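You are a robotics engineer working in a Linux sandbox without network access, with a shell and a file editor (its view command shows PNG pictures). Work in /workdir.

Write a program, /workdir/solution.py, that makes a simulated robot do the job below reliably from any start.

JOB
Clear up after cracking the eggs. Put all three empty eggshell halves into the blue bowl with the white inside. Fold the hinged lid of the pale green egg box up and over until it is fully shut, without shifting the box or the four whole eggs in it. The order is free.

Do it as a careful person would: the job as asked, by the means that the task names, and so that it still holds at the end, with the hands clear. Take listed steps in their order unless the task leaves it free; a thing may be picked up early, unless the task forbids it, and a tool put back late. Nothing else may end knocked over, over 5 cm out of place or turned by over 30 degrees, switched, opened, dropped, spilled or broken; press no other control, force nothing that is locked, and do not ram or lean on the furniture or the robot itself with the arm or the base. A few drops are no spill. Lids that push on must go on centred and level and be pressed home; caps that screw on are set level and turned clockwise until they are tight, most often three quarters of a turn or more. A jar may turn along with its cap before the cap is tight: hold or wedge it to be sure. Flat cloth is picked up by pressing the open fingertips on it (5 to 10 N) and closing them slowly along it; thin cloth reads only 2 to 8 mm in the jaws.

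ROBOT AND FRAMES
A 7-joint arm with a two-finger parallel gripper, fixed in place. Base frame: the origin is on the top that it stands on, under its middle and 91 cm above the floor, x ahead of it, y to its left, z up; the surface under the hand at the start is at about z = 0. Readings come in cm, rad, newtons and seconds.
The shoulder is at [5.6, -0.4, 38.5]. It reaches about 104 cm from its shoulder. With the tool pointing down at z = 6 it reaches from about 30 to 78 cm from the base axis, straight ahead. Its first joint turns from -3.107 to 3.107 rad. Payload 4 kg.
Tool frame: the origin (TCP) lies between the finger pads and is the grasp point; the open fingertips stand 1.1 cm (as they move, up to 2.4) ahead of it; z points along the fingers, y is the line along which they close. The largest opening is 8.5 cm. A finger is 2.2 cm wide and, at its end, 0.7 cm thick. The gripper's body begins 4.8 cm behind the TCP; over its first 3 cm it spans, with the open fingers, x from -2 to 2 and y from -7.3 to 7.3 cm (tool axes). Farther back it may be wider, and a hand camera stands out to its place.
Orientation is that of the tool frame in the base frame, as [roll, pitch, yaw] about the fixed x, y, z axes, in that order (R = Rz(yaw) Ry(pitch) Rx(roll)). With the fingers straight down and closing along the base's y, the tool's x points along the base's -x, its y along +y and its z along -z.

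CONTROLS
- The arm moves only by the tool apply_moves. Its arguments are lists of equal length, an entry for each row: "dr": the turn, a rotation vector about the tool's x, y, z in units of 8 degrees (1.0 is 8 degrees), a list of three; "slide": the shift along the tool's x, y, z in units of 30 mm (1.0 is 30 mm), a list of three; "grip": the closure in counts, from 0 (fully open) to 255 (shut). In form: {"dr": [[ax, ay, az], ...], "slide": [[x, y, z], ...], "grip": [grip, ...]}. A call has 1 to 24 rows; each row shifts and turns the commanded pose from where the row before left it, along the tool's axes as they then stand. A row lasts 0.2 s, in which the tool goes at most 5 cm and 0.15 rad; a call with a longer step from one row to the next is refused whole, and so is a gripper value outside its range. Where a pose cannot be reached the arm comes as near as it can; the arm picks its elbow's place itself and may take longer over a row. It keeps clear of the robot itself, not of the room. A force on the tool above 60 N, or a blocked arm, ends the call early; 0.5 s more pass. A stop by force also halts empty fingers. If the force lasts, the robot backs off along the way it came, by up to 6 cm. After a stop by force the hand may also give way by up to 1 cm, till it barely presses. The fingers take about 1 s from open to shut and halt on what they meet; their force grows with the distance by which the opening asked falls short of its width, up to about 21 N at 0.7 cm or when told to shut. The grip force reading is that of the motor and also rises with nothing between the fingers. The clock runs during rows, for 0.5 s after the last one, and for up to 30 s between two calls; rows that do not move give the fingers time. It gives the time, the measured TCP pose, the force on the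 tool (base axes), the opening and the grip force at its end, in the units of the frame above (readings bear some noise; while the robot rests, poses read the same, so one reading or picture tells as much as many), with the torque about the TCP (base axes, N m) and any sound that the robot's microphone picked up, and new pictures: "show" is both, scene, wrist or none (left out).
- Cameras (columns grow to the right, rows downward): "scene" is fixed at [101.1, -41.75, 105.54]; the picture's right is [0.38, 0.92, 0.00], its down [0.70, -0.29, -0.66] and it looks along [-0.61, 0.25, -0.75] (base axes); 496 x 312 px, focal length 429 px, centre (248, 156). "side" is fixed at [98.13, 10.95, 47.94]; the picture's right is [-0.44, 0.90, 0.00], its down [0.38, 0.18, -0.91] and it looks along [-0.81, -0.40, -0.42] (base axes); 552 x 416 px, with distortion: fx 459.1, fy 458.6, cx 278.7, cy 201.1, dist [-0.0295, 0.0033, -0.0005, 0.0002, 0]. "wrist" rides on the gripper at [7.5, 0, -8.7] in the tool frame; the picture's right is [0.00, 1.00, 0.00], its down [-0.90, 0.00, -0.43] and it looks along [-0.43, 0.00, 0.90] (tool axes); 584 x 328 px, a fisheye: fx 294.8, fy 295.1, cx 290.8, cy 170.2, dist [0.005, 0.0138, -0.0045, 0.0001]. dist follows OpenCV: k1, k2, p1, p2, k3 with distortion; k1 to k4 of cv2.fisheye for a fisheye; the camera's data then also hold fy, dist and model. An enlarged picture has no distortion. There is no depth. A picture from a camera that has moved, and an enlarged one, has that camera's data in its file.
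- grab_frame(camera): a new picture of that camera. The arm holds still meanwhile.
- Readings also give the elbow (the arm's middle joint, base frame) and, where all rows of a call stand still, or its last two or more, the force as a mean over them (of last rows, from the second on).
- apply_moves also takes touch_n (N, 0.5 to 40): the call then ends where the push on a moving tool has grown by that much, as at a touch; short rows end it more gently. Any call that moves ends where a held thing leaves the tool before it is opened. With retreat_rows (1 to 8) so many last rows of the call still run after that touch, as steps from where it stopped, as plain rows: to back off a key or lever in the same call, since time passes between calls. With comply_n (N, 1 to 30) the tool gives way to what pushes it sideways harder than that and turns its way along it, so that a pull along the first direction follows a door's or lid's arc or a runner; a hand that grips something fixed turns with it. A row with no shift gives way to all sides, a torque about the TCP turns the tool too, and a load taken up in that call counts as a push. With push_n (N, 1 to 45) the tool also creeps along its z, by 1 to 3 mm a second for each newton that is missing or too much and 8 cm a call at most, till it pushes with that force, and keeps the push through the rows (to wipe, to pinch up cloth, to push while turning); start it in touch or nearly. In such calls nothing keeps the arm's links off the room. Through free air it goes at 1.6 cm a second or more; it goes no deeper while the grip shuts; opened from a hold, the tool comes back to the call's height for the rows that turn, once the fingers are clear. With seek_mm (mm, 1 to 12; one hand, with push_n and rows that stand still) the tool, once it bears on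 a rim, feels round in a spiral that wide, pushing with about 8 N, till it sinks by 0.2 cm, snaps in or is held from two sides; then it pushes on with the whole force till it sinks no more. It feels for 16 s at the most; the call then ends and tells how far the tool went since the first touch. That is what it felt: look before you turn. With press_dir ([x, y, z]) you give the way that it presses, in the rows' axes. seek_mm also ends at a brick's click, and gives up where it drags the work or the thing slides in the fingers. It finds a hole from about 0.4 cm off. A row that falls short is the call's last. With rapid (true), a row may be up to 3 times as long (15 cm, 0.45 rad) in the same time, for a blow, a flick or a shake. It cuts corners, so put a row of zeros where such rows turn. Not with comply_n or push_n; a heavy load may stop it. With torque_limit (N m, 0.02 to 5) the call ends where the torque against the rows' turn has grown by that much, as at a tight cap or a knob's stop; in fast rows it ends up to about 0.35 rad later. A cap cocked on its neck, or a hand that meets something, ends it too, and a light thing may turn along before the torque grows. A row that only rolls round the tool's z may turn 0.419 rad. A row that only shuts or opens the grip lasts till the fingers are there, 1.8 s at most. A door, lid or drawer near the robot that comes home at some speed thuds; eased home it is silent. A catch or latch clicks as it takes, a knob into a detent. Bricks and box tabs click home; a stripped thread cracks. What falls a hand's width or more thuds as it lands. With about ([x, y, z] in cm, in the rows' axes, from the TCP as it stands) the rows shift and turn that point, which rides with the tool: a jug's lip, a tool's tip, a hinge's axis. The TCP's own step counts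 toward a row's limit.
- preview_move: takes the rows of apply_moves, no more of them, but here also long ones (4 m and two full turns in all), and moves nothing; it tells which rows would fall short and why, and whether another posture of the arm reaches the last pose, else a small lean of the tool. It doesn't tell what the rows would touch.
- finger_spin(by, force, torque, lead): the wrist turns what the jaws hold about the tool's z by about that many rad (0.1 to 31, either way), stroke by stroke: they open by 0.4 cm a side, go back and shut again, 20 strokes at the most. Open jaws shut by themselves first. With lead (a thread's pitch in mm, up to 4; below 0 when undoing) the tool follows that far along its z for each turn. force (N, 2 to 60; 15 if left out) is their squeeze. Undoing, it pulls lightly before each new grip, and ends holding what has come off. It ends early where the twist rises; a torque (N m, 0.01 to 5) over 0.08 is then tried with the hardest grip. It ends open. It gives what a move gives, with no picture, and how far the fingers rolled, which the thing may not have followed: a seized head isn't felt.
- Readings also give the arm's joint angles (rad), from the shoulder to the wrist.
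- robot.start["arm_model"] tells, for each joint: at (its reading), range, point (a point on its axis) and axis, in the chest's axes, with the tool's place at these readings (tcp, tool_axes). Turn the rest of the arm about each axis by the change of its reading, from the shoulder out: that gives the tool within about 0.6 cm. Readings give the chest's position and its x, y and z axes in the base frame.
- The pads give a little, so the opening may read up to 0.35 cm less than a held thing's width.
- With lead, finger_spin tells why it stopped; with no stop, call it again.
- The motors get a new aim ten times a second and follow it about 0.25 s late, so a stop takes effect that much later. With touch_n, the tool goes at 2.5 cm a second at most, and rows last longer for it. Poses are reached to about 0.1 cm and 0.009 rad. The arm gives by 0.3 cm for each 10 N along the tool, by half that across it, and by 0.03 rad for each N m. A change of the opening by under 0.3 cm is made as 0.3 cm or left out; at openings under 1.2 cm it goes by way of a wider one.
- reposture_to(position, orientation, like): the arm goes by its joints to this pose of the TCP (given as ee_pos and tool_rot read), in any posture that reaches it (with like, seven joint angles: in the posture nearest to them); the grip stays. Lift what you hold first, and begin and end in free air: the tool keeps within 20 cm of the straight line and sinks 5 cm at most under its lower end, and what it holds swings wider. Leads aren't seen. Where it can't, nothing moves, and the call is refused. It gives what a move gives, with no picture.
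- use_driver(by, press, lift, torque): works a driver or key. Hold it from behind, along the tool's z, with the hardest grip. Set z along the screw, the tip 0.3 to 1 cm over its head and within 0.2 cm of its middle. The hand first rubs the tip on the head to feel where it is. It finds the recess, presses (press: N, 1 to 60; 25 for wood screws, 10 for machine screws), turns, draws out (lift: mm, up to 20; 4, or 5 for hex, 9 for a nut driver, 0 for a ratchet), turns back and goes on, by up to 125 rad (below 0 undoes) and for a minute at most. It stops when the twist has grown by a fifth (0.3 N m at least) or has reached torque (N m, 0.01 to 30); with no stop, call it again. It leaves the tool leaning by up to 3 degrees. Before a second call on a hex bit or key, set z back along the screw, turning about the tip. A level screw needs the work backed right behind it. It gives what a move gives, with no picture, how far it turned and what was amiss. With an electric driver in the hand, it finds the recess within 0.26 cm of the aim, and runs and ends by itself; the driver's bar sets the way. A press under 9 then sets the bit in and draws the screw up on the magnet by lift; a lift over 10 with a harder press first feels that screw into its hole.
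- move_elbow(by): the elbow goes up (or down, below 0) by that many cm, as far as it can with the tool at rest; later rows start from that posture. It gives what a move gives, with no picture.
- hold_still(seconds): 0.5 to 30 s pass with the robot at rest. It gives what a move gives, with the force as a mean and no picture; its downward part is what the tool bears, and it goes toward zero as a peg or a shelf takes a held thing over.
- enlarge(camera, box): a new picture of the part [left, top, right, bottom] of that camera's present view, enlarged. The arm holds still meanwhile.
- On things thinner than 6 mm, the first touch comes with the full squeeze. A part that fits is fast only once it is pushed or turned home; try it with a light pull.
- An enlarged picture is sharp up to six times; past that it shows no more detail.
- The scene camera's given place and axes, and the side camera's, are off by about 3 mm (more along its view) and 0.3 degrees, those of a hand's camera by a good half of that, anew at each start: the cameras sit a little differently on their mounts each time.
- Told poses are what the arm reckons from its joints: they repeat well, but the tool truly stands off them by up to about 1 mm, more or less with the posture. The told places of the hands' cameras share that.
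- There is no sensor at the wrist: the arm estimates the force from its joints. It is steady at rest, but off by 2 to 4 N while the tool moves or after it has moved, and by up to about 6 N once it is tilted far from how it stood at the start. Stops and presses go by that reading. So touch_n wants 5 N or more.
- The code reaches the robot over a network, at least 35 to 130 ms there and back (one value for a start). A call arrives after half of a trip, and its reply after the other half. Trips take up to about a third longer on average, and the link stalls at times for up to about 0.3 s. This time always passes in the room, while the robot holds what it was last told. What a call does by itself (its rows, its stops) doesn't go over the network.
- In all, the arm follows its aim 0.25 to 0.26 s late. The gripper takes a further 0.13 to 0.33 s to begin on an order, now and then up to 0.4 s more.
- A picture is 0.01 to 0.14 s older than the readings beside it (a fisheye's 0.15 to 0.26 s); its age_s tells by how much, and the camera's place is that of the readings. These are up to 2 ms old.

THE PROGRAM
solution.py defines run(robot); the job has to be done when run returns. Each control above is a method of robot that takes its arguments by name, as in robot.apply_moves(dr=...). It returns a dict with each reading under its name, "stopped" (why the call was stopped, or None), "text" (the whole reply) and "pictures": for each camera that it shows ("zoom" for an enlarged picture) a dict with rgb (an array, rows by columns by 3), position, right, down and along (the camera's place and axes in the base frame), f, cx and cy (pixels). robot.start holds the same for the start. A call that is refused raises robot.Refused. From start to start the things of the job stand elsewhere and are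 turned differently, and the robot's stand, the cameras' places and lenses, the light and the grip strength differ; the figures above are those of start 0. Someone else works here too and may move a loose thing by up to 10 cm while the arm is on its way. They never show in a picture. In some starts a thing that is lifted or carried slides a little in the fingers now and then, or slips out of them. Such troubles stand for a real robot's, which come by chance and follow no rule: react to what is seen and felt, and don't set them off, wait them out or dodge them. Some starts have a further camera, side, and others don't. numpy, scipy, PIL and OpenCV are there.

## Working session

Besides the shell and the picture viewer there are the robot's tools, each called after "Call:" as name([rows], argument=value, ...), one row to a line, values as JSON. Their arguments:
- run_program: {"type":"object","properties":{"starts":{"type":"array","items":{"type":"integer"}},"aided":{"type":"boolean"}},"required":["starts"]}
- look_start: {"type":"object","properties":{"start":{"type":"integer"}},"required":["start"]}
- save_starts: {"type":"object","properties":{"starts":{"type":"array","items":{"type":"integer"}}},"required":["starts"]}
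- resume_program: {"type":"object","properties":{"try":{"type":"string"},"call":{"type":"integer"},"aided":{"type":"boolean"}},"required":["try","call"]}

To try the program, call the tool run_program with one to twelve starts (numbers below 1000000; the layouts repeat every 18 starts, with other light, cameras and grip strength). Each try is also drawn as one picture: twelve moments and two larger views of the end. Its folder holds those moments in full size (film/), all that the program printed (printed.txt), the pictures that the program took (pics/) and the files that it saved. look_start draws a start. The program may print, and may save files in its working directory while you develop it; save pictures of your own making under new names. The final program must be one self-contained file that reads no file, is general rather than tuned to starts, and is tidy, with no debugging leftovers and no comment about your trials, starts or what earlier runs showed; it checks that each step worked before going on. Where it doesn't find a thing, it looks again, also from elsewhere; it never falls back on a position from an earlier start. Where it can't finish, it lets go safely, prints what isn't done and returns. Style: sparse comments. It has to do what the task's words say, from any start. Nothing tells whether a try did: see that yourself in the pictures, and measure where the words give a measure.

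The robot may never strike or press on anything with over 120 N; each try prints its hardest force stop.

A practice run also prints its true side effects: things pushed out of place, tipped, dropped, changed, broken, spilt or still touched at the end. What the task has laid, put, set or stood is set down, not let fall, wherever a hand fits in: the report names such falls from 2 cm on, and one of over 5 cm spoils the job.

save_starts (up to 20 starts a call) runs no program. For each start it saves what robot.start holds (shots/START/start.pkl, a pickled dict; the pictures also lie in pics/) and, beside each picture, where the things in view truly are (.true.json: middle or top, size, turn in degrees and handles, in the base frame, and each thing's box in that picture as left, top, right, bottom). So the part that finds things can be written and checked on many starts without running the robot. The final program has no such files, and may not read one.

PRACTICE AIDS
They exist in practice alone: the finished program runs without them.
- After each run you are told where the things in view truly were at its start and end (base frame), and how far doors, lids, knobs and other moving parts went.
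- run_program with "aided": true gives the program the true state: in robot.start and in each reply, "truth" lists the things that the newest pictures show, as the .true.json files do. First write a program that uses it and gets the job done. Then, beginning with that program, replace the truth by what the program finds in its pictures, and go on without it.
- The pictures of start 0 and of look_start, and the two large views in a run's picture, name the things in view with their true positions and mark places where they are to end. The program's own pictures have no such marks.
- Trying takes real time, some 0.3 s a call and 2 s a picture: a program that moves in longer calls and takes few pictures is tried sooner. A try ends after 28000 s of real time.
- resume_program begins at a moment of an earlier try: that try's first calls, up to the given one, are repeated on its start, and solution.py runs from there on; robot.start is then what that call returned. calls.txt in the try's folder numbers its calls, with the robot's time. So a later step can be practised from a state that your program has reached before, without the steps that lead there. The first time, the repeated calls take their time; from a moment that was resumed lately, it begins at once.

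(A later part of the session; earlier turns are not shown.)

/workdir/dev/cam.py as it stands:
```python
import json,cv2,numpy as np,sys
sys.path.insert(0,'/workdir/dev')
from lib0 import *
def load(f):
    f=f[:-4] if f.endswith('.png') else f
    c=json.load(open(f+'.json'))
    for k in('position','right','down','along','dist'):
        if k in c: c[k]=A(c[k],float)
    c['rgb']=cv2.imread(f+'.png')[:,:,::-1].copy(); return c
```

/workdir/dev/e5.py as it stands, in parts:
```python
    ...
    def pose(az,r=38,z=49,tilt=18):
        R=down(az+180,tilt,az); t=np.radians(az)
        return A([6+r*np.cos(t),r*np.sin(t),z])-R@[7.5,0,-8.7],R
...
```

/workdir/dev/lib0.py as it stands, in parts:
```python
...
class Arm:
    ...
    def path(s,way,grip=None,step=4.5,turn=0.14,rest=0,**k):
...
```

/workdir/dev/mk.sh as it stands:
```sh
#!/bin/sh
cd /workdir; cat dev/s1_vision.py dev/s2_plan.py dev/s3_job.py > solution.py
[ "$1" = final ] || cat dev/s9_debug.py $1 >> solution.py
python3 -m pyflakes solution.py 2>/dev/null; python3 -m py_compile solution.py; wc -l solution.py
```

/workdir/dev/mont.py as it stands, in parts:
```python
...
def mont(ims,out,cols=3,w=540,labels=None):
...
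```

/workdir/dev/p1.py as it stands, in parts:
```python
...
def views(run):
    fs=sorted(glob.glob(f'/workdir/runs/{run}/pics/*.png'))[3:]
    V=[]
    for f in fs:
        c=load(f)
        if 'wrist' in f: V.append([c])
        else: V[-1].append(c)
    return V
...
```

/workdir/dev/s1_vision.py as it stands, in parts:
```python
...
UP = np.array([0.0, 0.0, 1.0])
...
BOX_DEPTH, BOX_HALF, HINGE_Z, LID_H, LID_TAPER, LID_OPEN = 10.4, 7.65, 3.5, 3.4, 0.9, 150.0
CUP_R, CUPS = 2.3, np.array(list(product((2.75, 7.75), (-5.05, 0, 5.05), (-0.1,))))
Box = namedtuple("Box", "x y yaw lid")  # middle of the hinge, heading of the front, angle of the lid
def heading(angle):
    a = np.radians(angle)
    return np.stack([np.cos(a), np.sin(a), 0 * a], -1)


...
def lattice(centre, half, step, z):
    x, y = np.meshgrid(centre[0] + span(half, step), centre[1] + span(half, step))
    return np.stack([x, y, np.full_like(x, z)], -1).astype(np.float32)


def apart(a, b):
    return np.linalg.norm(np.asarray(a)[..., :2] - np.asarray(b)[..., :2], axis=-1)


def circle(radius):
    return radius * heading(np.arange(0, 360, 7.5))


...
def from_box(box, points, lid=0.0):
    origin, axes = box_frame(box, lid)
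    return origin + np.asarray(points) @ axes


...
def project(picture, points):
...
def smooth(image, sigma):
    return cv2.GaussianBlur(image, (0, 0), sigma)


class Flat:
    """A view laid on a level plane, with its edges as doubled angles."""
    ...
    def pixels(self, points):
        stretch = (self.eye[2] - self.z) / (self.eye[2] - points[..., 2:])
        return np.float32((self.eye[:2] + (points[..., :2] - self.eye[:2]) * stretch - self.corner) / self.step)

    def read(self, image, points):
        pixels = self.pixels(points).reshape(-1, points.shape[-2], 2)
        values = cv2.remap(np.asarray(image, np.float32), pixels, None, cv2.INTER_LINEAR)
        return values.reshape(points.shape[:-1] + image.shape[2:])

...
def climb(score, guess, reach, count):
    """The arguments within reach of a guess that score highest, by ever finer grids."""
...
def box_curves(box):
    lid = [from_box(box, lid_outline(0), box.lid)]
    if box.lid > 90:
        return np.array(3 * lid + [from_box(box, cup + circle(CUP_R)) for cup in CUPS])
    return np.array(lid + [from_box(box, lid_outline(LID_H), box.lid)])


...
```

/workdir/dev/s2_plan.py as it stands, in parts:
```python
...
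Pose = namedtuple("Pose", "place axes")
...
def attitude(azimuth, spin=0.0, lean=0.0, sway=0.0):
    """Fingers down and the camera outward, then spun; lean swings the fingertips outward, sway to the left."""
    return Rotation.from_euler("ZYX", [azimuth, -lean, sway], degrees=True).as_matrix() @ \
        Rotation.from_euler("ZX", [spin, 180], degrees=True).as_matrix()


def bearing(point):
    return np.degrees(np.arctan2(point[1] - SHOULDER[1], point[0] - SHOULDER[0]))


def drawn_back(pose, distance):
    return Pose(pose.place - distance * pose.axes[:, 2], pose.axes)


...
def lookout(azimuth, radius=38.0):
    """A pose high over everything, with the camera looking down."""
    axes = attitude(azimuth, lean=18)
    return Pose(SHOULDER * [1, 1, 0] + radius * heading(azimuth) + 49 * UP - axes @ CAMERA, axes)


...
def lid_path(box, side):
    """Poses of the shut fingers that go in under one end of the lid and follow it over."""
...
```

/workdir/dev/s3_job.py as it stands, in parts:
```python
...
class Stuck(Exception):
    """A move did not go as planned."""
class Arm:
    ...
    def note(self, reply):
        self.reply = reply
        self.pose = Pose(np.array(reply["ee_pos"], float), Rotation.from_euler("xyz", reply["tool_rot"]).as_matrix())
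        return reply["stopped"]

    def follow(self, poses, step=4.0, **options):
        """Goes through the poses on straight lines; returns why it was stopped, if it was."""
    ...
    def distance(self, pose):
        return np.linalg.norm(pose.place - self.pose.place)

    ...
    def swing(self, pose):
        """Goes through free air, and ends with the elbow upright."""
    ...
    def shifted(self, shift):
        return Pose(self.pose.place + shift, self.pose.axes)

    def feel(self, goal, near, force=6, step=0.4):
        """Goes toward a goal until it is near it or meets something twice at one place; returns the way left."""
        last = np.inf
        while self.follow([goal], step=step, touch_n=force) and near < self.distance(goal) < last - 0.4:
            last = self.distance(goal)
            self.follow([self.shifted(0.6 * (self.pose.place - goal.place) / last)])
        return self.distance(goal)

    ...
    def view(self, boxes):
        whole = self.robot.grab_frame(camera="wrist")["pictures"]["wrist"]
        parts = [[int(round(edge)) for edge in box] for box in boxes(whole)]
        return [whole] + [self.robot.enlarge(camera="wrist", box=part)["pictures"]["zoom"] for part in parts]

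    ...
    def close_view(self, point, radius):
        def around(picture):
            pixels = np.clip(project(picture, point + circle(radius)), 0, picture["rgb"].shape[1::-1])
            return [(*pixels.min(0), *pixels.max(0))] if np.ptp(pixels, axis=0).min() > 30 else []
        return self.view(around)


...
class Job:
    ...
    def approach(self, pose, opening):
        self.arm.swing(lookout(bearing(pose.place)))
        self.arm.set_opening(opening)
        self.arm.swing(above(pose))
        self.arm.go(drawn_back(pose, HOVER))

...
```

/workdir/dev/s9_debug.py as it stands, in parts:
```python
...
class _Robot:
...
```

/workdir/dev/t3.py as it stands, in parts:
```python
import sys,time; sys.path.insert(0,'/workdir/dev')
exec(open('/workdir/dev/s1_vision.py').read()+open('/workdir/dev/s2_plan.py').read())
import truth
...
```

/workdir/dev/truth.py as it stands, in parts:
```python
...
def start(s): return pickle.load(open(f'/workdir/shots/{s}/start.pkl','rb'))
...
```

```bash
cd /workdir; ls runs/008_start0; grep -v '^  T\|PIC' runs/008_start0/log.txt | cut -c1-260 | head -75
```

```text
calls.txt
film
film.png
log.txt
pics
printed.txt
solution.py
1 apply 24  t 5.9 [28.74, -24.68, 38.44] F [-0.8, 0.4, 1.4] w 8.53 0.1 q [-2.99 -1.01 -0.82  2.08 -1.02  1.77 -3.06] |  ["joints allow a turn about the tool's z of: [0.0, -6.283]"]
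2 apply 15  t 6.7 [28.62, -24.62, 38.36] F [0.5, -0.2, 1.8] w 8.53 0.0 q [-3.06 -1.08 -0.76  2.08 -1.03  1.87 -3.06] |  ['out of reach, approached as far as the arm can: row 1 (row 1: joint 1, 7 at its end (1 is at the shoulder); short by 0.1 cm and 0.052 rad)
3 repos 0  t 18.1 [28.72, -24.7, 38.36] F [0.9, 2.3, 0.9] w 8.53 0.0 q [-0.85 -0.12 -0.02  2.09  0.    0.85  0.  ] |  
4 apply 1  t 18.9 [28.69, -24.69, 38.38] F [0.2, 2.5, 0.9] w 8.53 0.1 q [-0.85 -0.12 -0.02  2.09  0.    0.85  0.  ] |  ['mean force: [0.23, 2.51, 0.9]', "joints allow a turn about the tool's z of: [3.142, -3.142]"]
5 repos 0  t 21.6 [5.98, -33.52, 38.4] F [-1.1, 1.0, 1.8] w 8.53 0.0 q [-1.47 -0.12  0.1   2.1   0.01  0.85 -0.01] |  
10 repos 0  t 24.1 [21.81, -29.62, 38.43] F [-0.5, -0.1, 2.5] w 8.53 0.0 q [-1.12 -0.12 -0.03  2.09 -0.    0.85  0.01] |  
15 repos 0  t 26.6 [33.83, -18.71, 38.41] F [-1.2, 2.7, 2.3] w 8.53 0.1 q [-0.63 -0.12 -0.03  2.09  0.    0.85  0.  ] |  
20 repos 0  t 29.2 [39.39, -3.42, 38.37] F [0.5, 1.1, -0.1] w 8.53 0.1 q [-0.13 -0.12 -0.02  2.09 -0.01  0.85  0.01] |  
25 repos 0  t 31.7 [37.15, 12.65, 38.4] F [-0.2, 2.4, -0.5] w 8.53 0.1 q [ 0.33 -0.11 -0.05  2.09 -0.01  0.85  0.01] |  
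  = fit_box [B[ 45.63 -24.02   0.2  150.  ] 0.80]
  = fit_box [B[  56.1   -24.08 -180.2   150.  ] 0.58]
  = find_bowl [ 20.87 -23.38   6.7 ]
  = find_shells [R[ 48.37 -23.87   4.04]0.81 R[ 17.38 -12.28   3.  ]0.81 R[53.42 -3.09  5.59]0.79 R[ 48.19 -28.96   4.3 ]0.77 R[ 53.41 -23.97   3.94]0.76 R[ 53.36 -29.04   4.05]0.72 R[ 34.51 -11.68   3.54]0.53]
  = SCENE S box B[ 45.63 -24.02   0.2  150.  ] bowl [ 20.87 -23.38   6.7 ] loose [[ 17.38 -12.28   3.  ] [53.42 -3.09  5.59] [ 34.51 -11.68   3.54]] binned []
  = plan_lid 1
30 repos 0  t 41.4 [35.15, -16.58, 38.34] F [0.5, 1.3, 1.3] w 8.53 0.0 q [-0.44 -0.12  0.08  2.1   0.01  0.85  0.  ] |  
31 apply 1  t 43.4 [35.16, -16.57, 38.45] F [0.5, 1.0, 0.7] w 0.27 0.1 q [-0.43 -0.12  0.08  2.09  0.01  0.85  0.  ] |  ['mean force: [0.54, 1.1, 0.89]', "joints allow a turn about the tool's z of: [3.142, -3.142]"]
32 repos 0  t 52.2 [35.5, -10.88, 21.04] F [-2.3, -0.3, 0.7] w 0.27 0.0 q [ 0.31  0.53  0.02  2.31 -2.15 -0.82  0.4 ] |  
33 apply 3  t 53.6 [35.45, -10.98, 10.64] F [-0.3, 0.1, 0.1] w 0.27 0.1 q [ 0.36  0.86  0.09  2.32 -1.84 -0.61 -0.04] |  ["joints allow a turn about the tool's z of: [4.189, -3.142]"]
  = fit_box [B[ 45.55 -23.99   0.2  150.  ] 0.66]
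36 apply 23 6 t 59.4 [35.52, -16.74, 3.77] F [0.2, 1.4, -0.6] w 0.27 0.0 q [ 0.24  1.09  0.18  2.31 -1.34 -0.54 -0.45] |  ["joints allow a turn about the tool's z of: [2.618, -6.283]"]
37 apply 24 12 t 65.7 [42.78, -18.27, 14.07] F [-1.1, 0.1, 1.6] w 0.27 0.0 q [ 0.17  0.79  0.17  2.14 -1.95 -0.63  0.41] |  ["joints allow a turn about the tool's z of: [4.363, -2.793]"]
38 apply 18 12 t 71.0 [52.79, -20.82, 11.03] F [-1.7, -0.6, 0.5] w 0.27 0.1 q [ 0.05  0.94  0.1   1.78 -2.08 -0.73  0.66] |  ["joints allow a turn about the tool's z of: [4.538, -2.443]", 'heard: click']
39 apply 17 6 t 74.4 [52.84, -20.78, 9.56] F [-0.4, -0.9, 1.4] w 0.0 0.3 q [ 0.06  0.97  0.11  1.78 -2.06 -0.71  0.62] | stopped in row 14: the force on the tool changed by as much as was asked; the commanded pose now lies on the row's line, as far along as th
40 apply 7  t 76.6 [52.78, -20.84, 31.62] F [-1.1, 0.0, 0.8] w 0.2 0.2 q [-0.05  0.55 -0.04  1.68 -2.29 -1.09  1.1 ] |  ["joints allow a turn about the tool's z of: [4.712, -2.094]"]
41 repos 0  t 85.4 [36.67, -13.68, 38.43] F [-1.8, 1.1, 2.3] w 0.2 0.1 q [-0.41 -0.12  0.02  2.1  -0.    0.85  0.01] |  
42 apply 1  t 87.4 [36.68, -13.67, 38.41] F [-1.8, 1.1, 2.2] w 8.53 0.0 q [-0.41 -0.12  0.02  2.1  -0.    0.85  0.01] |  ['mean force: [-1.77, 1.09, 2.25]', "joints allow a turn about the tool's z of: [3.142, -3.142]"]
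43 repos 0  t 90.2 [37.09, 12.56, 38.41] F [-0.1, 1.1, 1.9] w 8.53 0.0 q [ 0.35 -0.12 -0.03  2.09 -0.    0.85  0.01] |  
48 repos 0  t 92.7 [39.36, -3.57, 38.39] F [-2.5, 3.6, 2.4] w 8.53 0.1 q [-0.03 -0.12  0.07  2.1   0.01  0.85 -0.01] |  
53 repos 0  t 95.2 [33.81, -18.77, 38.38] F [0.6, 0.9, 0.9] w 8.53 0.0 q [-0.59 -0.12  0.01  2.09 -0.    0.85  0.01] |  
58 repos 0  t 97.8 [21.75, -29.66, 38.35] F [0.0, 1.5, 2.7] w 8.53 0.0 q [-1.08 -0.12  0.01  2.09  0.    0.85  0.  ] |  
63 repos 0  t 100.3 [5.93, -33.57, 38.42] F [-0.6, 0.9, 2.2] w 8.53 0.0 q [-1.54 -0.12  0.04  2.1   0.    0.85  0.  ] |  
  = fit_box [B[ 57.14 -11.3   77.87 150.  ] 0.12]
  = fit_box [B[  59.33   -0.89 -101.87  150.  ] 0.10]
  = fit_box [B[ 45.32 -24.29   3.     0.  ] 0.57]
  = lid_gap [4 0.71]
  = find_bowl [ 20.91 -23.4    6.7 ]
  = find_shells [R[53.42 -3.06  5.46]0.79 R[ 17.4  -12.3    3.04]0.79 R[ 34.48 -11.66   3.15]0.53]
  = SCENE S box B[ 45.32 -24.29   3.     4.  ] bowl [ 20.91 -23.4    6.7 ] loose [[53.42 -3.06  5.46] [ 17.4  -12.3    3.04] [ 34.48 -11.66   3.15]] binned []
  = plan_lid 1
68 repos 0  t 110.2 [34.69, -17.35, 38.36] F [0.1, 0.7, 1.3] w 8.53 0.1 q [-0.56 -0.12 -0.01  2.1   0.    0.85  0.  ] |  
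69 apply 1  t 112.2 [34.67, -17.37, 38.36] F [0.0, 0.8, 1.3] w 0.2 0.1 q [-0.56 -0.12 -0.01  2.1   0.    0.85  0.  ] |  ['mean force: [0.04, 0.75, 1.3]', "joints allow a turn about the tool's z of: [3.142, -3.142]"]
70 repos 0  t 119.0 [34.59, -11.68, 21.02] F [-0.8, -0.6, 1.2] w 0.2 0.1 q [ 0.27  0.52 -0.02  2.37 -2.06 -0.8   0.35] |  
71 apply 3  t 120.3 [34.5, -11.77, 10.66] F [0.3, -0.5, 2.1] w 0.2 0.0 q [ 0.34  0.87  0.08  2.39 -1.68 -0.62 -0.16] |  ["joints allow a turn about the tool's z of: [4.189, -3.142]"]
72 apply 23 6 t 125.5 [34.85, -17.55, 3.78] F [-0.6, -1.0, 0.8] w 0.2 0.1 q [ 0.18  1.11  0.12  2.35 -1.21 -0.64 -0.53] |  ["joints allow a turn about the tool's z of: [2.793, -6.283]"]
73 apply 24 12 t 131.8 [42.28, -18.79, 14.12] F [-0.1, 0.8, 0.7] w 0.2 0.0 q [ 0.18  0.78  0.21  2.19 -1.84 -0.58  0.34] |  ["joints allow a turn about the tool's z of: [4.538, -2.793]"]
74 apply 18 12 t 137.0 [52.39, -20.77, 11.1] F [-2.5, -1.5, 1.4] w 0.2 0.1 q [ 0.07  0.93  0.13  1.84 -2.02 -0.68  0.63] |  ["joints allow a turn about the tool's z of: [4.538, -2.443]"]
75 apply 17 6 t 140.3 [52.47, -20.74, 9.59] F [-0.8, -1.1, 2.5] w 0.03 0.0 q [ 0.07  0.96  0.14  1.83 -1.99 -0.66  0.58] | stopped in row 14: the force on the tool changed by as much as was asked; the commanded pose now lies on the row's line, as far along as 
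76 apply 7  t 142.6 [52.49, -20.78, 31.57] F [1.2, 0.1, 1.1] w 0.2 0.1 q [-0.05  0.52 -0.04  1.72 -2.28 -1.04  1.13] |  ["joints allow a turn about the tool's z of: [4.712, -2.094]"]
77 repos 0  t 151.6 [36.62, -13.71, 38.44] F [-0.9, 1.0, 1.7] w 0.2 0.0 q [-0.41 -0.12  0.02  2.1  -0.    0.85  0.  ] |  
78 apply 1  t 153.6 [36.63, -13.7, 38.42] F [-1.0, 1.0, 1.7] w 8.53 0.0 q [-0.41 -0.12  0.02  2.1  -0.    0.85  0.  ] |  ['mean force: [-0.95, 1.04, 1.71]', "joints allow a turn about the tool's z of: [3.142, -3.142]"]
79 repos 0  t 156.4 [37.12, 12.6, 38.41] F [-0.4, 0.0, 1.7] w 8.53 0.1 q [ 0.35 -0.12 -0.02  2.09 -0.01  0.85  0.01] |  
84 repos 0  t 158.9 [39.31, -3.55, 38.46] F [0.9, 2.7, 2.0] w 8.53 0.0 q [-0.08 -0.12  0.03  2.09  0.    0.85  0.  ] |  
89 repos 0  t 161.4 [33.76, -18.82, 38.42] F [0.0, 2.1, 1.6] w 8.53 0.1 q [-0.57 -0.12  0.04  2.09 -0.01  0.85  0.01] |  
94 repos 0  t 164.0 [21.7, -29.64, 38.39] F [0.3, 1.7, 1.7] w 8.53 0.1 q [-1.06 -0.12  0.03  2.09 -0.01  0.85  0.02] |  
99 repos 0  t 166.5 [5.99, -33.62, 38.42] F [-0.4, 0.2, 1.3] w 8.53 0.1 q [-1.54 -0.12  0.04  2.1   0.    0.84  0.  ] |  
  = fit_box [B[ 57.2  -11.26  77.6  150.  ] 0.12]
  = fit_box [B[  59.36   -0.9  -101.8   150.  ] 0.10]
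  = fit_box [B[ 45.32 -24.29   3.     0.  ] 0.55]
  = lid_gap [4 0.68]
  = find_bowl [ 20.87 -23.4    6.7 ]
  = find_shells [R[53.46 -3.08  5.46]0.82 R[ 17.38 -12.3    3.  ]0.78 R[ 34.5  -11.67   2.94]0.51]
  = SCENE S box B[ 45.32 -24.29   3.     4.  ] bowl [ 20.87 -23.4    6.7 ] loose [[53.46 -3.08  5.46] [ 17.38 -12.3    3.  ] [ 34.5  -11.67   2.94]] binned []
  = plan_lid 1
104 repos 0  t 177.0 [34.74, -17.34, 38.4] F [-1.2, 2.3, 0.0] w 8.53 0.0 q [-0.56 -0.11 -0.01  2.09 -0.01  0.85  0.01] |  
105 apply 1  t 179.0 [34.74, -17.36, 38.39] F [-1.3, 2.3, 0.1] w 0.14 0.0 q [-0.56 -0.11 -0.01  2.09 -0.01  0.85  0.01] |  ['mean force: [-1.27, 2.28, 0.12]', "joints allow a turn about the tool's z of: [3.142, -3.142]"]
106 repos 0  t 186.3 [34.6, -11.66, 21.01] F [-0.2, 0.6, 1.4] w 0.14 0.0 q [ 0.28  0.52 -0.01  2.37 -2.06 -0.8   0.34] |  
107 apply 3  t 187.6 [34.42, -11.68, 10.7] F [-1.4, 0.4, 2.8] w 0.14 0.0 q [ 0.34  0.86  0.08  2.39 -1.69 -0.61 -0.15] |  ["joints allow a turn about the tool's z of: [4.189, -3.142]"]
108 apply 23 6 t 192.9 [34.99, -17.46, 3.78] F [-0.6, 0.6, 1.6] w 0.14 0.1 q [ 0.19  1.11  0.13  2.35 -1.22 -0.63 -0.52] |  ["joints allow a turn about the tool's z of: [2.793, -6.283]"]
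109 apply 24 12 t 199.1 [42.29, -18.8, 14.1] F [0.4, -0.5, 1.5] w 0.14 0.0 q [ 0.18  0.77  0.22  2.19 -1.83 -0.56  0.34] |  ["joints allow a turn about the tool's z of: [4.538, -2.793]"]
110 apply 18 12 t 204.3 [52.44, -20.74, 11.16] F [-2.2, -0.4, 2.2] w 0.14 0.1 q [ 0.06  0.92  0.13  1.84 -2.02 -0.67  0.64] |  ["joints allow a turn about the tool's z of: [4.538, -2.443]"]
111 apply 17 6 t 208.0 [52.52, -20.78, 9.56] F [-0.8, -0.5, 2.6] w 0.0 11.1 q [ 0.07  0.96  0.14  1.83 -2.   -0.64  0.59] | stopped in row 15: the force on the tool changed by as much as was asked; the commanded pose now lies on the row's line, as far along as
112 apply 7  t 210.7 [52.51, -20.77, 31.48] F [-1.1, 2.4, 1.8] w 0.2 0.0 q [-0.04  0.52 -0.04  1.73 -2.27 -1.03  1.12] |  ["joints allow a turn about the tool's z of: [4.712, -2.094]"]
113 repos 0  t 218.9 [36.64, -13.69, 38.41] F [-0.1, -0.3, 1.6] w 0.2 0.1 q [-0.38 -0.12  0.04  2.09  0.    0.85 -0.  ] |  
114 apply 1  t 221.1 [36.65, -13.69, 38.41] F [-0.1, -0.3, 1.7] w 8.53 0.1 q [-0.38 -0.12  0.04  2.09  0.    0.85 -0.  ] |  ['mean force: [-0.08, -0.36, 1.7]', "joints allow a turn about the tool's z of: [3.142, -3.142]"]
```

```bash
cd /workdir
cat > dev/rl.py <<'E'
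"run loader: surveys(run) -> list of (views, truth)"
import sys,glob,json,re,os; sys.path.insert(0,'/workdir/dev')
from cam import load
import numpy as np
def prog(*extra):
    g={}; exec(''.join(open(f'/workdir/dev/{f}.py').read() for f in ('s1_vision','s2_plan','s3_job')+extra),g); return g
def allviews(run):
    V=[]
    for f in sorted(glob.glob(f'/workdir/runs/{run}/pics/*.png'),key=lambda f:int(os.path.basename(f).split('_')[0])):
        n=int(os.path.basename(f).split('_')[0])
        if n==0: continue
        if 'wrist' in f: V.append((n,[f]))
        elif 'zoom' in f: V[-1][1].append(f)
    return V
def truths(run):
    out={}; n=0
    for l in open(f'/workdir/runs/{run}/log.txt'):
        m=re.match(r'(\d+) ',l)
        if m: n=int(m.group(1))
        if l.startswith('  T '): out[n]=json.loads(l[4:])
    return out
def surveys(run):
    S=[];cur=[];T=truths(run); last=-9
    for n,fs in allviews(run):
        if len(fs)==4:
            if cur and n-last>5: S.append(cur); cur=[]
            cur.append((n,fs)); last=n
    if cur: S.append(cur)
    out=[]
    for s in S:
        th=[]
        for n,_ in s:
            for t in T.get(n,[]):
                if not any(o['name']==t['name'] and np.linalg.norm(np.subtract(o['centre'],t['centre']))<.5 for o in th): th.append(t)
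        out.append(([fs for _,fs in s],th))
    return out
def loadv(vs): return [[load(f) for f in v] for v in vs]
E
cat > dev/t4.py <<'E'
from rl import *; from mont import mont
globals().update(prog())
V=loadv(surveys('008_start0')[1][0]); b=Box(45.32,-24.29,3,0)
out=[]
for v in V:
    f=Flat(v,from_box(b,CUPS.mean(0)),10,0.05,6.9); im=np.clip(np.exp(f.colour)*1.2,0,255).astype(np.uint8)[...,::-1].copy()
    for c in box_curves(b):
        for u,w in f.pixels(c): cv2.circle(im,(int(u),int(w)),1,(0,0,255),-1)
    out.append(im)
mont(out,'/workdir/dev/v.png',5,350)
E
cd dev && python3 t4.py; head -5 ../runs/008_start0/calls.txt
```

```text
1 5.9 s apply_moves
2 6.7 s apply_moves
3 18.1 s reposture_to
4 18.9 s apply_moves
5 21.6 s reposture_to
```

View /workdir/dev/v.png

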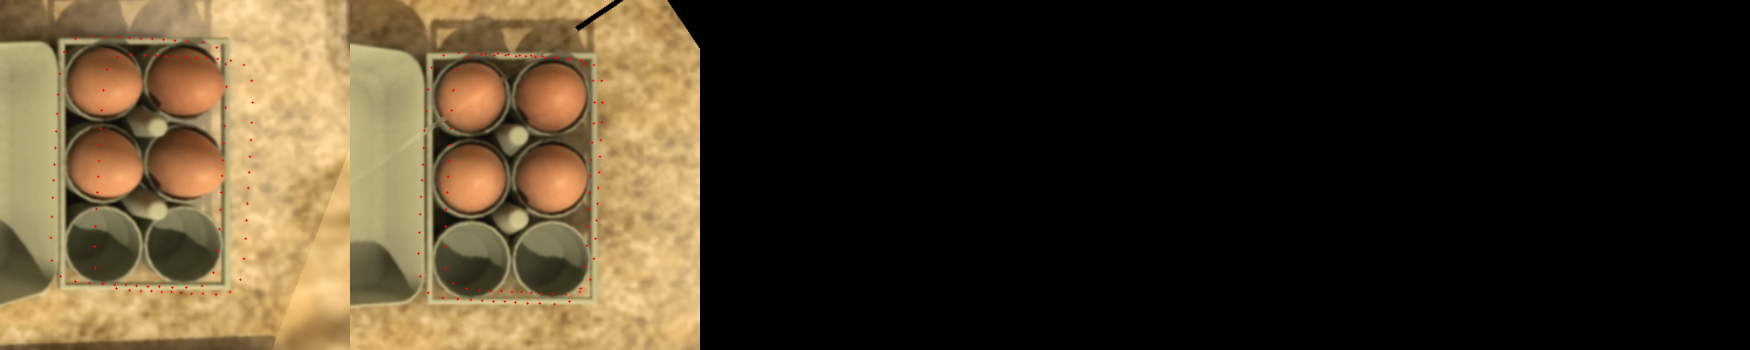

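```bash
cd /workdir && ls runs/008_start0/pics/*.png | xargs -n1 basename | head -50 | tr '\n' ' '; ls runs/008_start0/pics/*.png | wc -l; sed -n 5,16p runs/008_start0/calls.txt; du -sh runs/008_start0; df -h /workdir | tail -1
```

```text
000_scene.png 000_side.png 000_wrist.png 008_wrist.png 009_zoom.png 010_zoom.png 011_zoom.png 014_wrist.png 015_zoom.png 016_zoom.png 017_zoom.png 019_wrist.png 020_zoom.png 021_zoom.png 022_zoom.png 025_wrist.png 026_zoom.png 027_zoom.png 028_zoom.png 030_wrist.png 031_zoom.png 032_zoom.png 033_zoom.png 040_wrist.png 041_zoom.png 055_wrist.png 056_zoom.png 058_zoom.png 059_zoom.png 061_wrist.png 062_zoom.png 063_zoom.png 064_zoom.png 066_wrist.png 067_zoom.png 069_zoom.png 070_zoom.png 072_wrist.png 073_zoom.png 074_zoom.png 075_zoom.png 077_wrist.png 078_zoom.png 080_zoom.png 081_zoom.png 099_wrist.png 100_zoom.png 101_zoom.png 102_zoom.png 104_wrist.png 165
5 21.6 s reposture_to
6 21.7 s grab_frame
7 21.8 s enlarge
8 22.0 s enlarge
9 22.1 s enlarge
10 24.1 s reposture_to
11 24.2 s grab_frame
12 24.3 s enlarge
13 24.4 s enlarge
14 24.6 s enlarge
15 26.6 s reposture_to
16 26.8 s grab_frame
64M	runs/008_start0
/dev/vda        252G  1.7G   80G   3% /xargs: basename: terminated by signal 13
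```

```bash
cd /workdir && cat > dev/rl.py <<'E'
"run loader: looks(run) -> list of (kind, views, truth); kind = SCENE or the finder that used a close view"
import sys,glob,json,re,os; sys.path.insert(0,'/workdir/dev')
from cam import load
import numpy as np
np.set_printoptions(precision=2,suppress=True,linewidth=200)
def prog(*extra):
    g={}; exec(''.join(open(f'/workdir/dev/{f}.py').read() for f in ('s1_vision','s2_plan','s3_job')+extra),g); g.pop('__builtins__'); return g
def allviews(run):
    V=[]
    for f in sorted(glob.glob(f'/workdir/runs/{run}/pics/*.png'),key=lambda f:int(os.path.basename(f).split('_')[0])):
        if os.path.basename(f).startswith('000_'): continue
        if 'wrist' in f: V.append([f])
        elif 'zoom' in f: V[-1].append(f)
    return V
def looks(run):
    V=allviews(run); k=0; cur=[]; th=[]; out=[]
    for l in open(f'/workdir/runs/{run}/log.txt'):
        if l.strip().endswith('PIC'): cur.append(V[k]); k+=1
        elif l.startswith('  T '):
            for t in json.loads(l[4:]):
                if not any(o['name']==t['name'] and np.linalg.norm(np.subtract(o['centre'],t['centre']))<.5 for o in th): th.append(t)
        elif l.startswith('  = ') and cur:
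            out.append(('SCENE' if len(cur[0])==4 else l.split()[1],cur,th)); cur=[]; th=[]
    return out
def surveys(run): return [(v,t) for k,v,t in looks(run) if k=='SCENE']
def loadv(vs): return [[load(f) for f in v] for v in vs]
E
cd dev && python3 t4.py
```

```text
Traceback (most recent call last):
  File "/workdir/dev/t4.py", line 6, in <module>
    f=Flat(v,from_box(b,CUPS.mean(0)),10,0.05,6.9); im=np.clip(np.exp(f.colour)*1.2,0,255).astype(np.uint8)[...,::-1].copy()
  File "<string>", line 111, in __init__
  File "<string>", line 88, in sample
KeyError: '__builtins__'
```

View /workdir/dev/v.png

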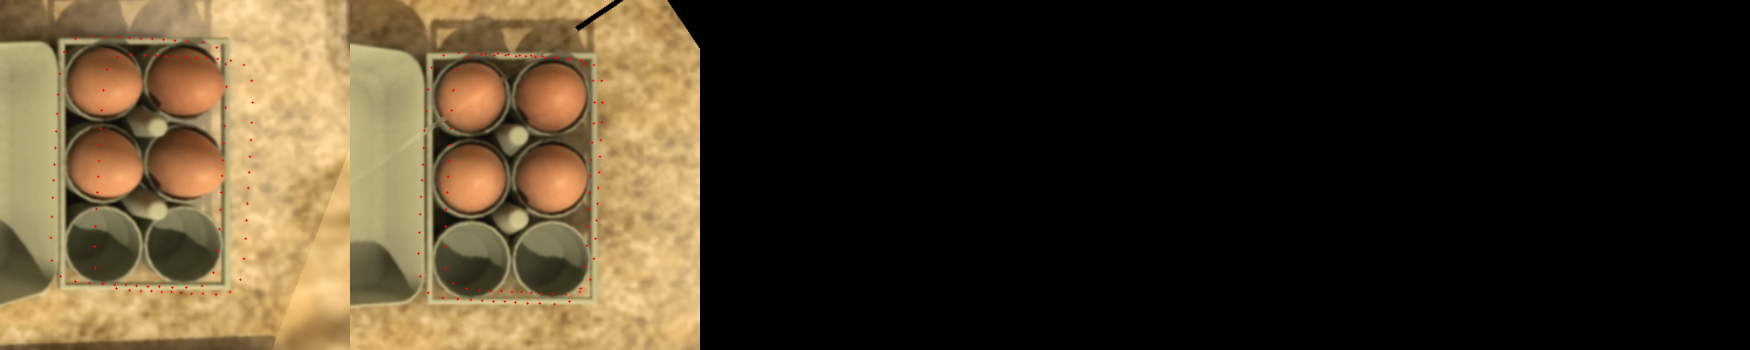

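```bash
cd /workdir/dev && sed -i "s/g.pop('__builtins__'); return g/return {k:v for k,v in g.items() if not k.startswith('__')}/" rl.py && python3 t4.py
```

```text
(no output)
```

View /workdir/dev/v.png

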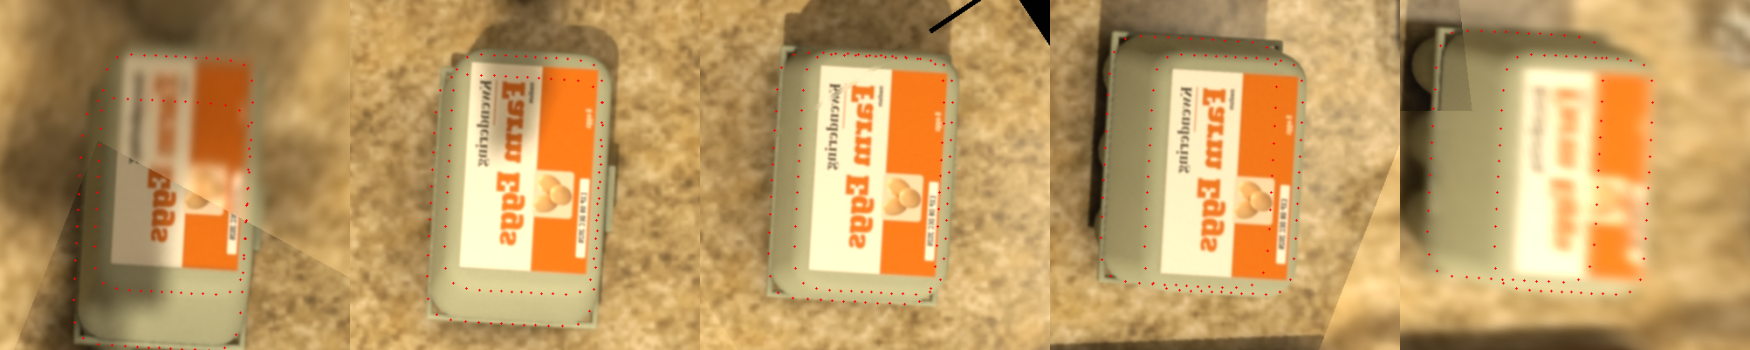

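```bash
cd /workdir && cat > dev/ed.py <<'E'
import re
class Ed:
    def __init__(s,name): s.p=f'/workdir/dev/{name}.py'; s.s=open(s.p).read()
    def top(s,start,new):
        i=s.s.index(start); j=s.s.find('\n\n\n',i); j=len(s.s) if j<0 else j
        s.s=s.s[:i]+new.strip('\n')+s.s[j:]; return s
    def meth(s,name,new):
        i=s.s.index(f'    def {name}('); m=re.search(r'\n\n    def |\n\n\n',s.s[i:]); j=i+m.start() if m else len(s.s)
        s.s=s.s[:i]+new.strip('\n')+s.s[j:]; return s
    def sub(s,a,b):
        assert s.s.count(a)==1,(s.s.count(a),a); s.s=s.s.replace(a,b); return s
    def save(s): open(s.p,'w').write(s.s.rstrip('\n')+'\n')
E
cd dev && python3 - <<'E'
from ed import Ed
Ed('s1_vision').top('def lid_gap(','''
def lid_gap(views, box):
    """The slope at which the print on a nearly shut lid looks the same in the nearest views, and how alike it looks."""
    top, middle = lattice((0, 0), 6.0, 0.08, 0)[:, 28:-28], from_box(box, (BOX_DEPTH / 2, 0, LID_H))
    nearest = sorted(views, key=lambda view: apart(view[0]["position"], middle))[:3]
    flats = [Flat(view, middle, 10, 0.08, middle[2]) for view in nearest]
    prints = [smooth(flat.colour, 0.8) - smooth(flat.colour, 3) for flat in flats]

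    def match(slope, lift):
        points = from_box(box, top, slope) - from_box(box, (0, 0, 0)) + middle + lift * UP
        grain = np.array([flat.read(image, points).ravel() for flat, image in zip(flats, prints)])
        grain /= np.linalg.norm(grain, axis=1, keepdims=True) + 1e-6
        return (grain[1:] @ grain[0]).mean()

    slope, lift = climb(lambda trials: [match(*trial) for trial in trials], np.array([6, 0.6]), (12, 1.5), 13)
    return slope, match(slope, lift)
''').save()
Ed('s3_job').meth('leave_start','''
    def leave_start(self):
        """Draws the wrist in before rising, as there may be a shelf overhead."""
        place, axes = self.arm.pose
        azimuth, goal = bearing(place), lookout(bearing(place))
        spin = np.degrees(np.arctan2(axes[1, 0], axes[0, 0])) - azimuth
        self.arm.follow([Pose(place + min(4, goal.place[2] - place[2]) * UP, attitude(azimuth, spin, 28)),
                         Pose(goal.place + 3 * heading(azimuth), attitude(azimuth, spin, 18))])
''').meth('go','''
    def go(self, *poses, **options):
        stopped = self.follow(poses, **options)
        if stopped and "left the tool" in stopped:
            stopped = self.follow(poses[-1:], **options)
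        if self.distance(poses[-1]) > 1.0:
            raise Stuck(stopped or "the arm fell short")
''').save()
E
cat > t4.py <<'E'
from rl import *; import time
globals().update(prog())
for vs,th in surveys('008_start0')[1:4]:
    V=loadv(vs); t=time.time(); print(lid_gap(V,Box(45.32,-24.29,3,0)),time.time()-t)
E
python3 t4.py
cat > e6.py <<'E'


def run(robot):
    robot=_Robot(robot); job=Job(robot); arm=job.arm
    def T(n): return [t for t in arm.reply['truth'] if t['name']==n][0]
    job.leave_start(); arm.swing(lookout(bearing(arm.pose.place))); arm.swing(lookout(-34))
    arm.note(robot.apply_moves(dr=[[0,0,0]],slide=[[0,0,0]],grip=[0],show='wrist'))
    L=T('egg box lid'); box=Box(*L['pivot'][:2],np.degrees(np.arctan2(-L['axis'][1],-L['axis'][0]))-90,150)
    path=lid_path(box,1)
    job.approach(path[0],0.2)
    def say(tag):
        L=T('egg box lid'); print(tag,L['now'],L['pivot'],L['axis'],arm.reply['ft_force'],'click' in arm.reply['text'])
    for d in (3.5,2.5,1.5,0.7,0):
        arm.go(drawn_back(path[0],d),step=0.4); say(f'in{d}')
        if d in (1.5,0):
            c=robot.start['pictures']['scene']; u,v=project(c,from_box(box,[8,7,3],150)); robot.enlarge(camera='scene',box=[int(u-30),int(v-30),int(u+30),int(v+30)])
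            arm.close_view(from_box(box,[8,6,2],150),6)
    for a,p in list(zip(range(154,0,-8),path))[1:]:
        arm.go(p,step=0.7); say(a)
    arm.feel(arm.shifted(-2.5 * UP), 1.5, step=0.15); say('press')
    arm.go(arm.shifted(5*UP)); say('end')
E
./mk.sh dev/e6.py
```

```text
(np.float64(-1.7), np.float32(0.8268081)) 0.9708912372589111
(np.float64(-2.0), np.float32(0.80676425)) 0.8899617195129395
(np.float64(-2.0), np.float32(0.81952965)) 0.9104557037353516
762 solution.py
```

Call:
run_program(starts=[0,35], aided=true)

```text
start 0: the program ran to its end; ended at 56 s after 40 calls; force stops 0; side effects: none; picture: runs/009_start0/film.png
truly, at the start (base frame, cm): egg shell middle [53.5, -2.9, 3.7], turned 89.0 degrees; egg bowl middle [21.1, -23.4, 3.4], turned 89.0 degrees; egg shell middle [17.5, -12.2, 1.3], turned 98.0 degrees; egg shell middle [34.7, -11.6, 1.4], turned -18.0 degrees; egg box lid middle [39.9, -24.0, 4.1], turned to 150.0 degrees (shut 0.0, open 150.0); cane syrup bottle flip lid middle [20.5, -42.0, 17.1], turned to -0.0 degrees (shut 0.0, open 150.0); measuring jug middle [34.0, -45.0, 7.3], turned 20.0 degrees; cane syrup bottle middle [20.5, -42.0, 8.3], turned -100.0 degrees; egg middle [48.5, -29.1, 3.2], turned 144.0 degrees; egg middle [48.5, -24.0, 3.1], turned -95.0 degrees; dial middle [52.0, -42.0, 4.8], turned to 0.0 degrees (shut 0.0, open 355.0); egg middle [53.5, -29.0, 3.1], turned 85.0 degrees; kitchen roll middle [24.0, -59.0, 11.5], turned 180.0 degrees; egg middle [53.5, -24.0, 3.2], turned -155.0 degrees; egg box middle [51.0, -24.0, 1.7], turned 90.0 degrees; kitchen timer middle [52.0, -42.0, 1.7], turned -150.0 degrees
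truly, at the end (base frame, cm): egg shell middle [53.5, -2.9, 3.7], turned 89.0 degrees; egg bowl middle [21.1, -23.4, 3.4], turned 89.0 degrees; egg shell middle [17.5, -12.2, 1.3], turned 98.0 degrees; egg shell middle [34.7, -11.6, 1.4], turned -18.0 degrees; egg box lid middle [50.7, -24.2, 5.9], turned to -0.0 degrees (shut 0.0, open 150.0); egg middle [53.2, -24.0, 3.2], turned -150.0 degrees; egg middle [48.2, -24.4, 3.1], turned -91.0 degrees; egg box middle [50.7, -24.2, 1.7], turned 95.0 degrees; egg middle [53.5, -29.0, 3.1], turned 89.0 degrees; egg middle [48.6, -29.5, 3.2], turned 147.0 degrees; dial middle [52.0, -42.0, 4.8], turned to 0.0 degrees (shut 0.0, open 355.0); kitchen timer middle [52.0, -42.0, 1.7], turned -150.0 degrees; waffle iron plug middle [76.5, -14.7, 6.2], turned -180.0 degrees; cutting board middle [51.5, 3.8, 1.1], turned 178.0 degrees; measuring jug middle [34.0, -45.0, 7.3], turned 20.0 degrees; dishcloth middle [49.8, 10.1, 2.8], its own corners [[57.8, 17.1, 2.5], [42.8, 17.8, 2.5], [42.4, 17.2, 3.1], [57.5, 16.9, 3.1]], 53% lying open
truly, parts that move: egg box lid turns from 0 (shut) to 150 (open) degrees: 150 at the start, -0 to 150 on the way, -0 at the end; cane syrup bottle flip lid turns from 0 (shut) to 150 (open) degrees: -0 at the start, -0 to -0 on the way, -0 at the end; dial turns from 0 (shut) to 355 (open) degrees: 0 at the start, 0 to 0 on the way, 0 at the end; waffle iron lid turns from 0 (shut) to 122 (open) degrees: 122 at the start, 122 to 122 on the way, 122 at the end
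in3.5 150.0 [45.7, -24.0, 3.5] [0.0, -1.0, 0.0] [-3.2, -0.5, 2.7] False
in2.5 149.7 [45.7, -24.0, 3.5] [0.01, -1.0, 0.0] [-2.1, 0.4, 2.6] False
in1.5 150.0 [45.7, -24.1, 3.5] [0.01, -1.0, 0.0] [-1.0, -0.4, 1.5] False
in0.7 149.9 [45.7, -24.1, 3.5] [0.01, -1.0, 0.0] [-1.2, -0.2, 1.4] False
in0 150.0 [45.7, -24.1, 3.5] [0.01, -1.0, 0.0] [0.3, -0.2, 1.2] False
146 143.0 [45.7, -24.1, 3.5] [0.02, -1.0, 0.0] [0.6, 0.3, 2.3] False
138 133.6 [45.6, -24.2, 3.5] [0.03, -1.0, 0.0] [-1.4, -0.3, 0.0] False
130 125.5 [45.6, -24.2, 3.5] [0.03, -1.0, 0.0] [-1.0, -0.5, 0.4] False
122 116.7 [45.6, -24.3, 3.5] [0.03, -1.0, 0.0] [-2.3, 0.3, 2.2] False
114 108.9 [45.6, -24.3, 3.5] [0.04, -1.0, 0.0] [-1.8, 1.0, 0.5] False
106 101.0 [45.5, -24.5, 3.5] [0.06, -1.0, 0.0] [-2.5, -0.4, 1.6] False
98 92.3 [45.4, -24.6, 3.5] [0.08, -1.0, 0.0] [-2.3, 1.1, 1.3] False
90 85.4 [45.4, -24.6, 3.5] [0.08, -1.0, 0.0] [-1.2, -0.5, 1.1] False
82 77.9 [45.4, -24.6, 3.5] [0.08, -1.0, 0.0] [-0.4, -0.4, 0.0] False
74 70.2 [45.4, -24.6, 3.5] [0.08, -1.0, 0.0] [0.2, -0.9, -0.6] False
66 63.3 [45.4, -24.6, 3.5] [0.08, -1.0, 0.0] [-1.8, 0.8, 3.7] False
58 57.2 [45.4, -24.6, 3.5] [0.08, -1.0, 0.0] [-2.6, -0.6, -0.1] False
50 50.5 [45.4, -24.6, 3.5] [0.08, -1.0, 0.0] [-2.4, 0.4, 1.0] False
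42 43.4 [45.4, -24.6, 3.5] [0.08, -1.0, 0.0] [-2.1, -0.9, -0.1] False
34 31.6 [45.4, -24.6, 3.5] [0.08, -1.0, 0.0] [-1.4, 0.8, 1.7] False
26 -0.0 [45.4, -24.6, 3.5] [0.08, -1.0, 0.0] [0.6, -0.7, 1.9] True
18 -0.0 [45.4, -24.6, 3.5] [0.08, -1.0, 0.0] [-1.5, 0.4, 2.4] False
10 -0.0 [45.4, -24.6, 3.5] [0.08, -1.0, 0.0] [-1.7, -1.4, 0.8] False
2 -0.0 [45.4, -24.6, 3.5] [0.08, -1.0, 0.0] [-0.3, 0.7, 2.5] False
press -0.0 [45.4, -24.6, 3.5] [0.08, -1.0, 0.0] [-1.3, -0.4, 0.5] False
end -0.0 [45.4, -24.6, 3.5] [0.08, -1.0, 0.0] [-1.9, 0.0, 2.5] False

start 35: the program ran to its end; ended at 58 s after 40 calls; force stops 0; side effects: none; picture: runs/009_start35/film.png
truly, at the start (base frame, cm): egg shell middle [46.1, -2.2, 3.7], turned -125.0 degrees; egg bowl middle [16.6, -23.1, 3.4], turned -24.0 degrees; egg shell middle [36.5, -13.3, 1.3], turned 64.0 degrees; egg shell middle [32.7, -0.9, 1.4], turned 19.0 degrees; egg box lid middle [39.8, -24.0, 4.1], turned to 150.0 degrees (shut 0.0, open 150.0); waffle iron lid middle [55.0, 21.5, 19.5], turned to 122.0 degrees (shut 0.0, open 122.0); dishcloth middle [49.8, 10.1, 2.8], its own corners [[57.8, 17.1, 2.5], [42.8, 17.8, 2.5], [42.4, 17.2, 3.1], [57.5, 16.9, 3.1]], 53% lying open; cutting board middle [51.5, 3.8, 1.1], turned 178.0 degrees; waffle iron middle [55.0, 44.5, 4.7], turned 180.0 degrees; paper towel middle [32.9, 23.3, 0.0], its own corners [[38.5, 38.2, 0.0], [23.7, 36.2, 0.0], [27.3, 8.5, 0.0], [42.2, 10.5, 0.0]], 100% lying open; waffle iron cord middle [69.3, 7.4, 0.5]; batter ladle middle [20.3, 23.5, 3.0], turned -90.0 degrees
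truly, at the end (base frame, cm): egg shell middle [46.1, -2.2, 3.7], turned -125.0 degrees; egg bowl middle [16.6, -23.1, 3.4], turned -24.0 degrees; egg shell middle [36.5, -13.3, 1.3], turned 64.0 degrees; egg shell middle [32.7, -0.9, 1.4], turned 19.0 degrees; egg box lid middle [50.7, -24.2, 5.9], turned to -0.0 degrees (shut 0.0, open 150.0); egg middle [53.2, -24.0, 3.2], turned -150.0 degrees; egg middle [48.3, -24.4, 3.1], turned -91.0 degrees; egg box middle [50.7, -24.2, 1.7], turned 95.0 degrees; egg middle [53.5, -29.0, 3.1], turned 89.0 degrees; egg middle [48.6, -29.5, 3.2], turned 147.0 degrees; dial middle [52.0, -42.0, 4.8], turned to 0.0 degrees (shut 0.0, open 355.0); kitchen timer middle [52.0, -42.0, 1.7], turned -150.0 degrees; waffle iron plug middle [76.5, -14.7, 6.2], turned 180.0 degrees; cutting board middle [51.5, 3.8, 1.1], turned 178.0 degrees; measuring jug middle [34.0, -45.0, 7.3], turned 20.0 degrees; dishcloth middle [49.8, 10.1, 2.8], its own corners [[57.8, 17.1, 2.5], [42.8, 17.8, 2.5], [42.4, 17.2, 3.1], [57.5, 16.9, 3.1]], 53% lying open
truly, parts that move: egg box lid turns from 0 (shut) to 150 (open) degrees: 150 at the start, -0 to 150 on the way, -0 at the end; waffle iron lid turns from 0 (shut) to 122 (open) degrees: 122 at the start, 122 to 122 on the way, 122 at the end; cane syrup bottle flip lid turns from 0 (shut) to 150 (open) degrees: -0 at the start, -0 to -0 on the way, -0 at the end; dial turns from 0 (shut) to 355 (open) degrees: 0 at the start, 0 to 0 on the way, 0 at the end
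in3.5 150.0 [45.7, -24.0, 3.5] [0.0, -1.0, 0.0] [0.1, 3.9, -1.6] False
in2.5 150.0 [45.7, -24.1, 3.5] [0.02, -1.0, 0.0] [-1.3, 2.5, -0.1] False
in1.5 150.0 [45.7, -24.1, 3.5] [0.02, -1.0, 0.0] [-0.5, 3.4, 0.5] False
in0.7 150.0 [45.7, -24.1, 3.5] [0.02, -1.0, 0.0] [-1.7, 3.9, -0.7] False
in0 150.0 [45.7, -24.1, 3.5] [0.02, -1.0, 0.0] [-1.1, 2.9, -0.3] False
146 142.3 [45.6, -24.2, 3.5] [0.02, -1.0, 0.0] [-1.3, 2.8, -3.2] False
138 134.7 [45.6, -24.3, 3.5] [0.03, -1.0, 0.0] [-1.8, 2.3, -2.8] False
130 124.8 [45.6, -24.3, 3.5] [0.04, -1.0, 0.0] [-0.4, 1.0, -0.9] False
122 116.8 [45.6, -24.3, 3.5] [0.04, -1.0, 0.0] [-2.1, 3.2, -1.8] False
114 109.4 [45.6, -24.3, 3.5] [0.04, -1.0, 0.0] [-1.7, 0.7, -0.9] False
106 100.7 [45.5, -24.5, 3.5] [0.07, -1.0, 0.0] [-0.6, 2.7, 0.7] False
98 92.8 [45.4, -24.6, 3.5] [0.08, -1.0, 0.0] [-4.4, 3.8, -2.5] False
90 86.0 [45.4, -24.6, 3.5] [0.08, -1.0, 0.0] [-0.9, 2.8, -0.6] False
82 78.0 [45.4, -24.6, 3.5] [0.08, -1.0, 0.0] [-1.5, 2.9, -2.1] False
74 70.7 [45.4, -24.6, 3.5] [0.08, -1.0, 0.0] [-2.4, 3.0, -1.3] False
66 63.1 [45.4, -24.6, 3.5] [0.08, -1.0, 0.0] [-2.6, 2.8, -1.8] False
58 57.3 [45.4, -24.6, 3.5] [0.08, -1.0, 0.0] [-2.1, 5.2, -0.1] False
50 50.2 [45.4, -24.6, 3.5] [0.08, -1.0, 0.0] [-1.6, 5.4, 0.3] False
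42 43.8 [45.4, -24.6, 3.5] [0.08, -1.0, 0.0] [-0.2, 4.1, 0.6] False
34 31.9 [45.4, -24.6, 3.5] [0.08, -1.0, 0.0] [-1.0, 3.4, -0.4] False
26 -0.0 [45.4, -24.6, 3.5] [0.08, -1.0, 0.0] [-2.6, 2.7, 1.7] True
18 -0.0 [45.4, -24.6, 3.5] [0.08, -1.0, 0.0] [0.1, 2.0, -1.4] False
10 -0.0 [45.4, -24.6, 3.5] [0.08, -1.0, 0.0] [-1.3, 4.6, -0.4] False
2 -0.0 [45.4, -24.6, 3.5] [0.08, -1.0, 0.0] [-0.8, 2.7, -0.6] False
press -0.0 [45.4, -24.6, 3.5] [0.08, -1.0, 0.0] [0.2, 3.2, -1.1] False
end -0.0 [45.4, -24.6, 3.5] [0.08, -1.0, 0.0] [-0.2, 1.8, -2.1] False
```

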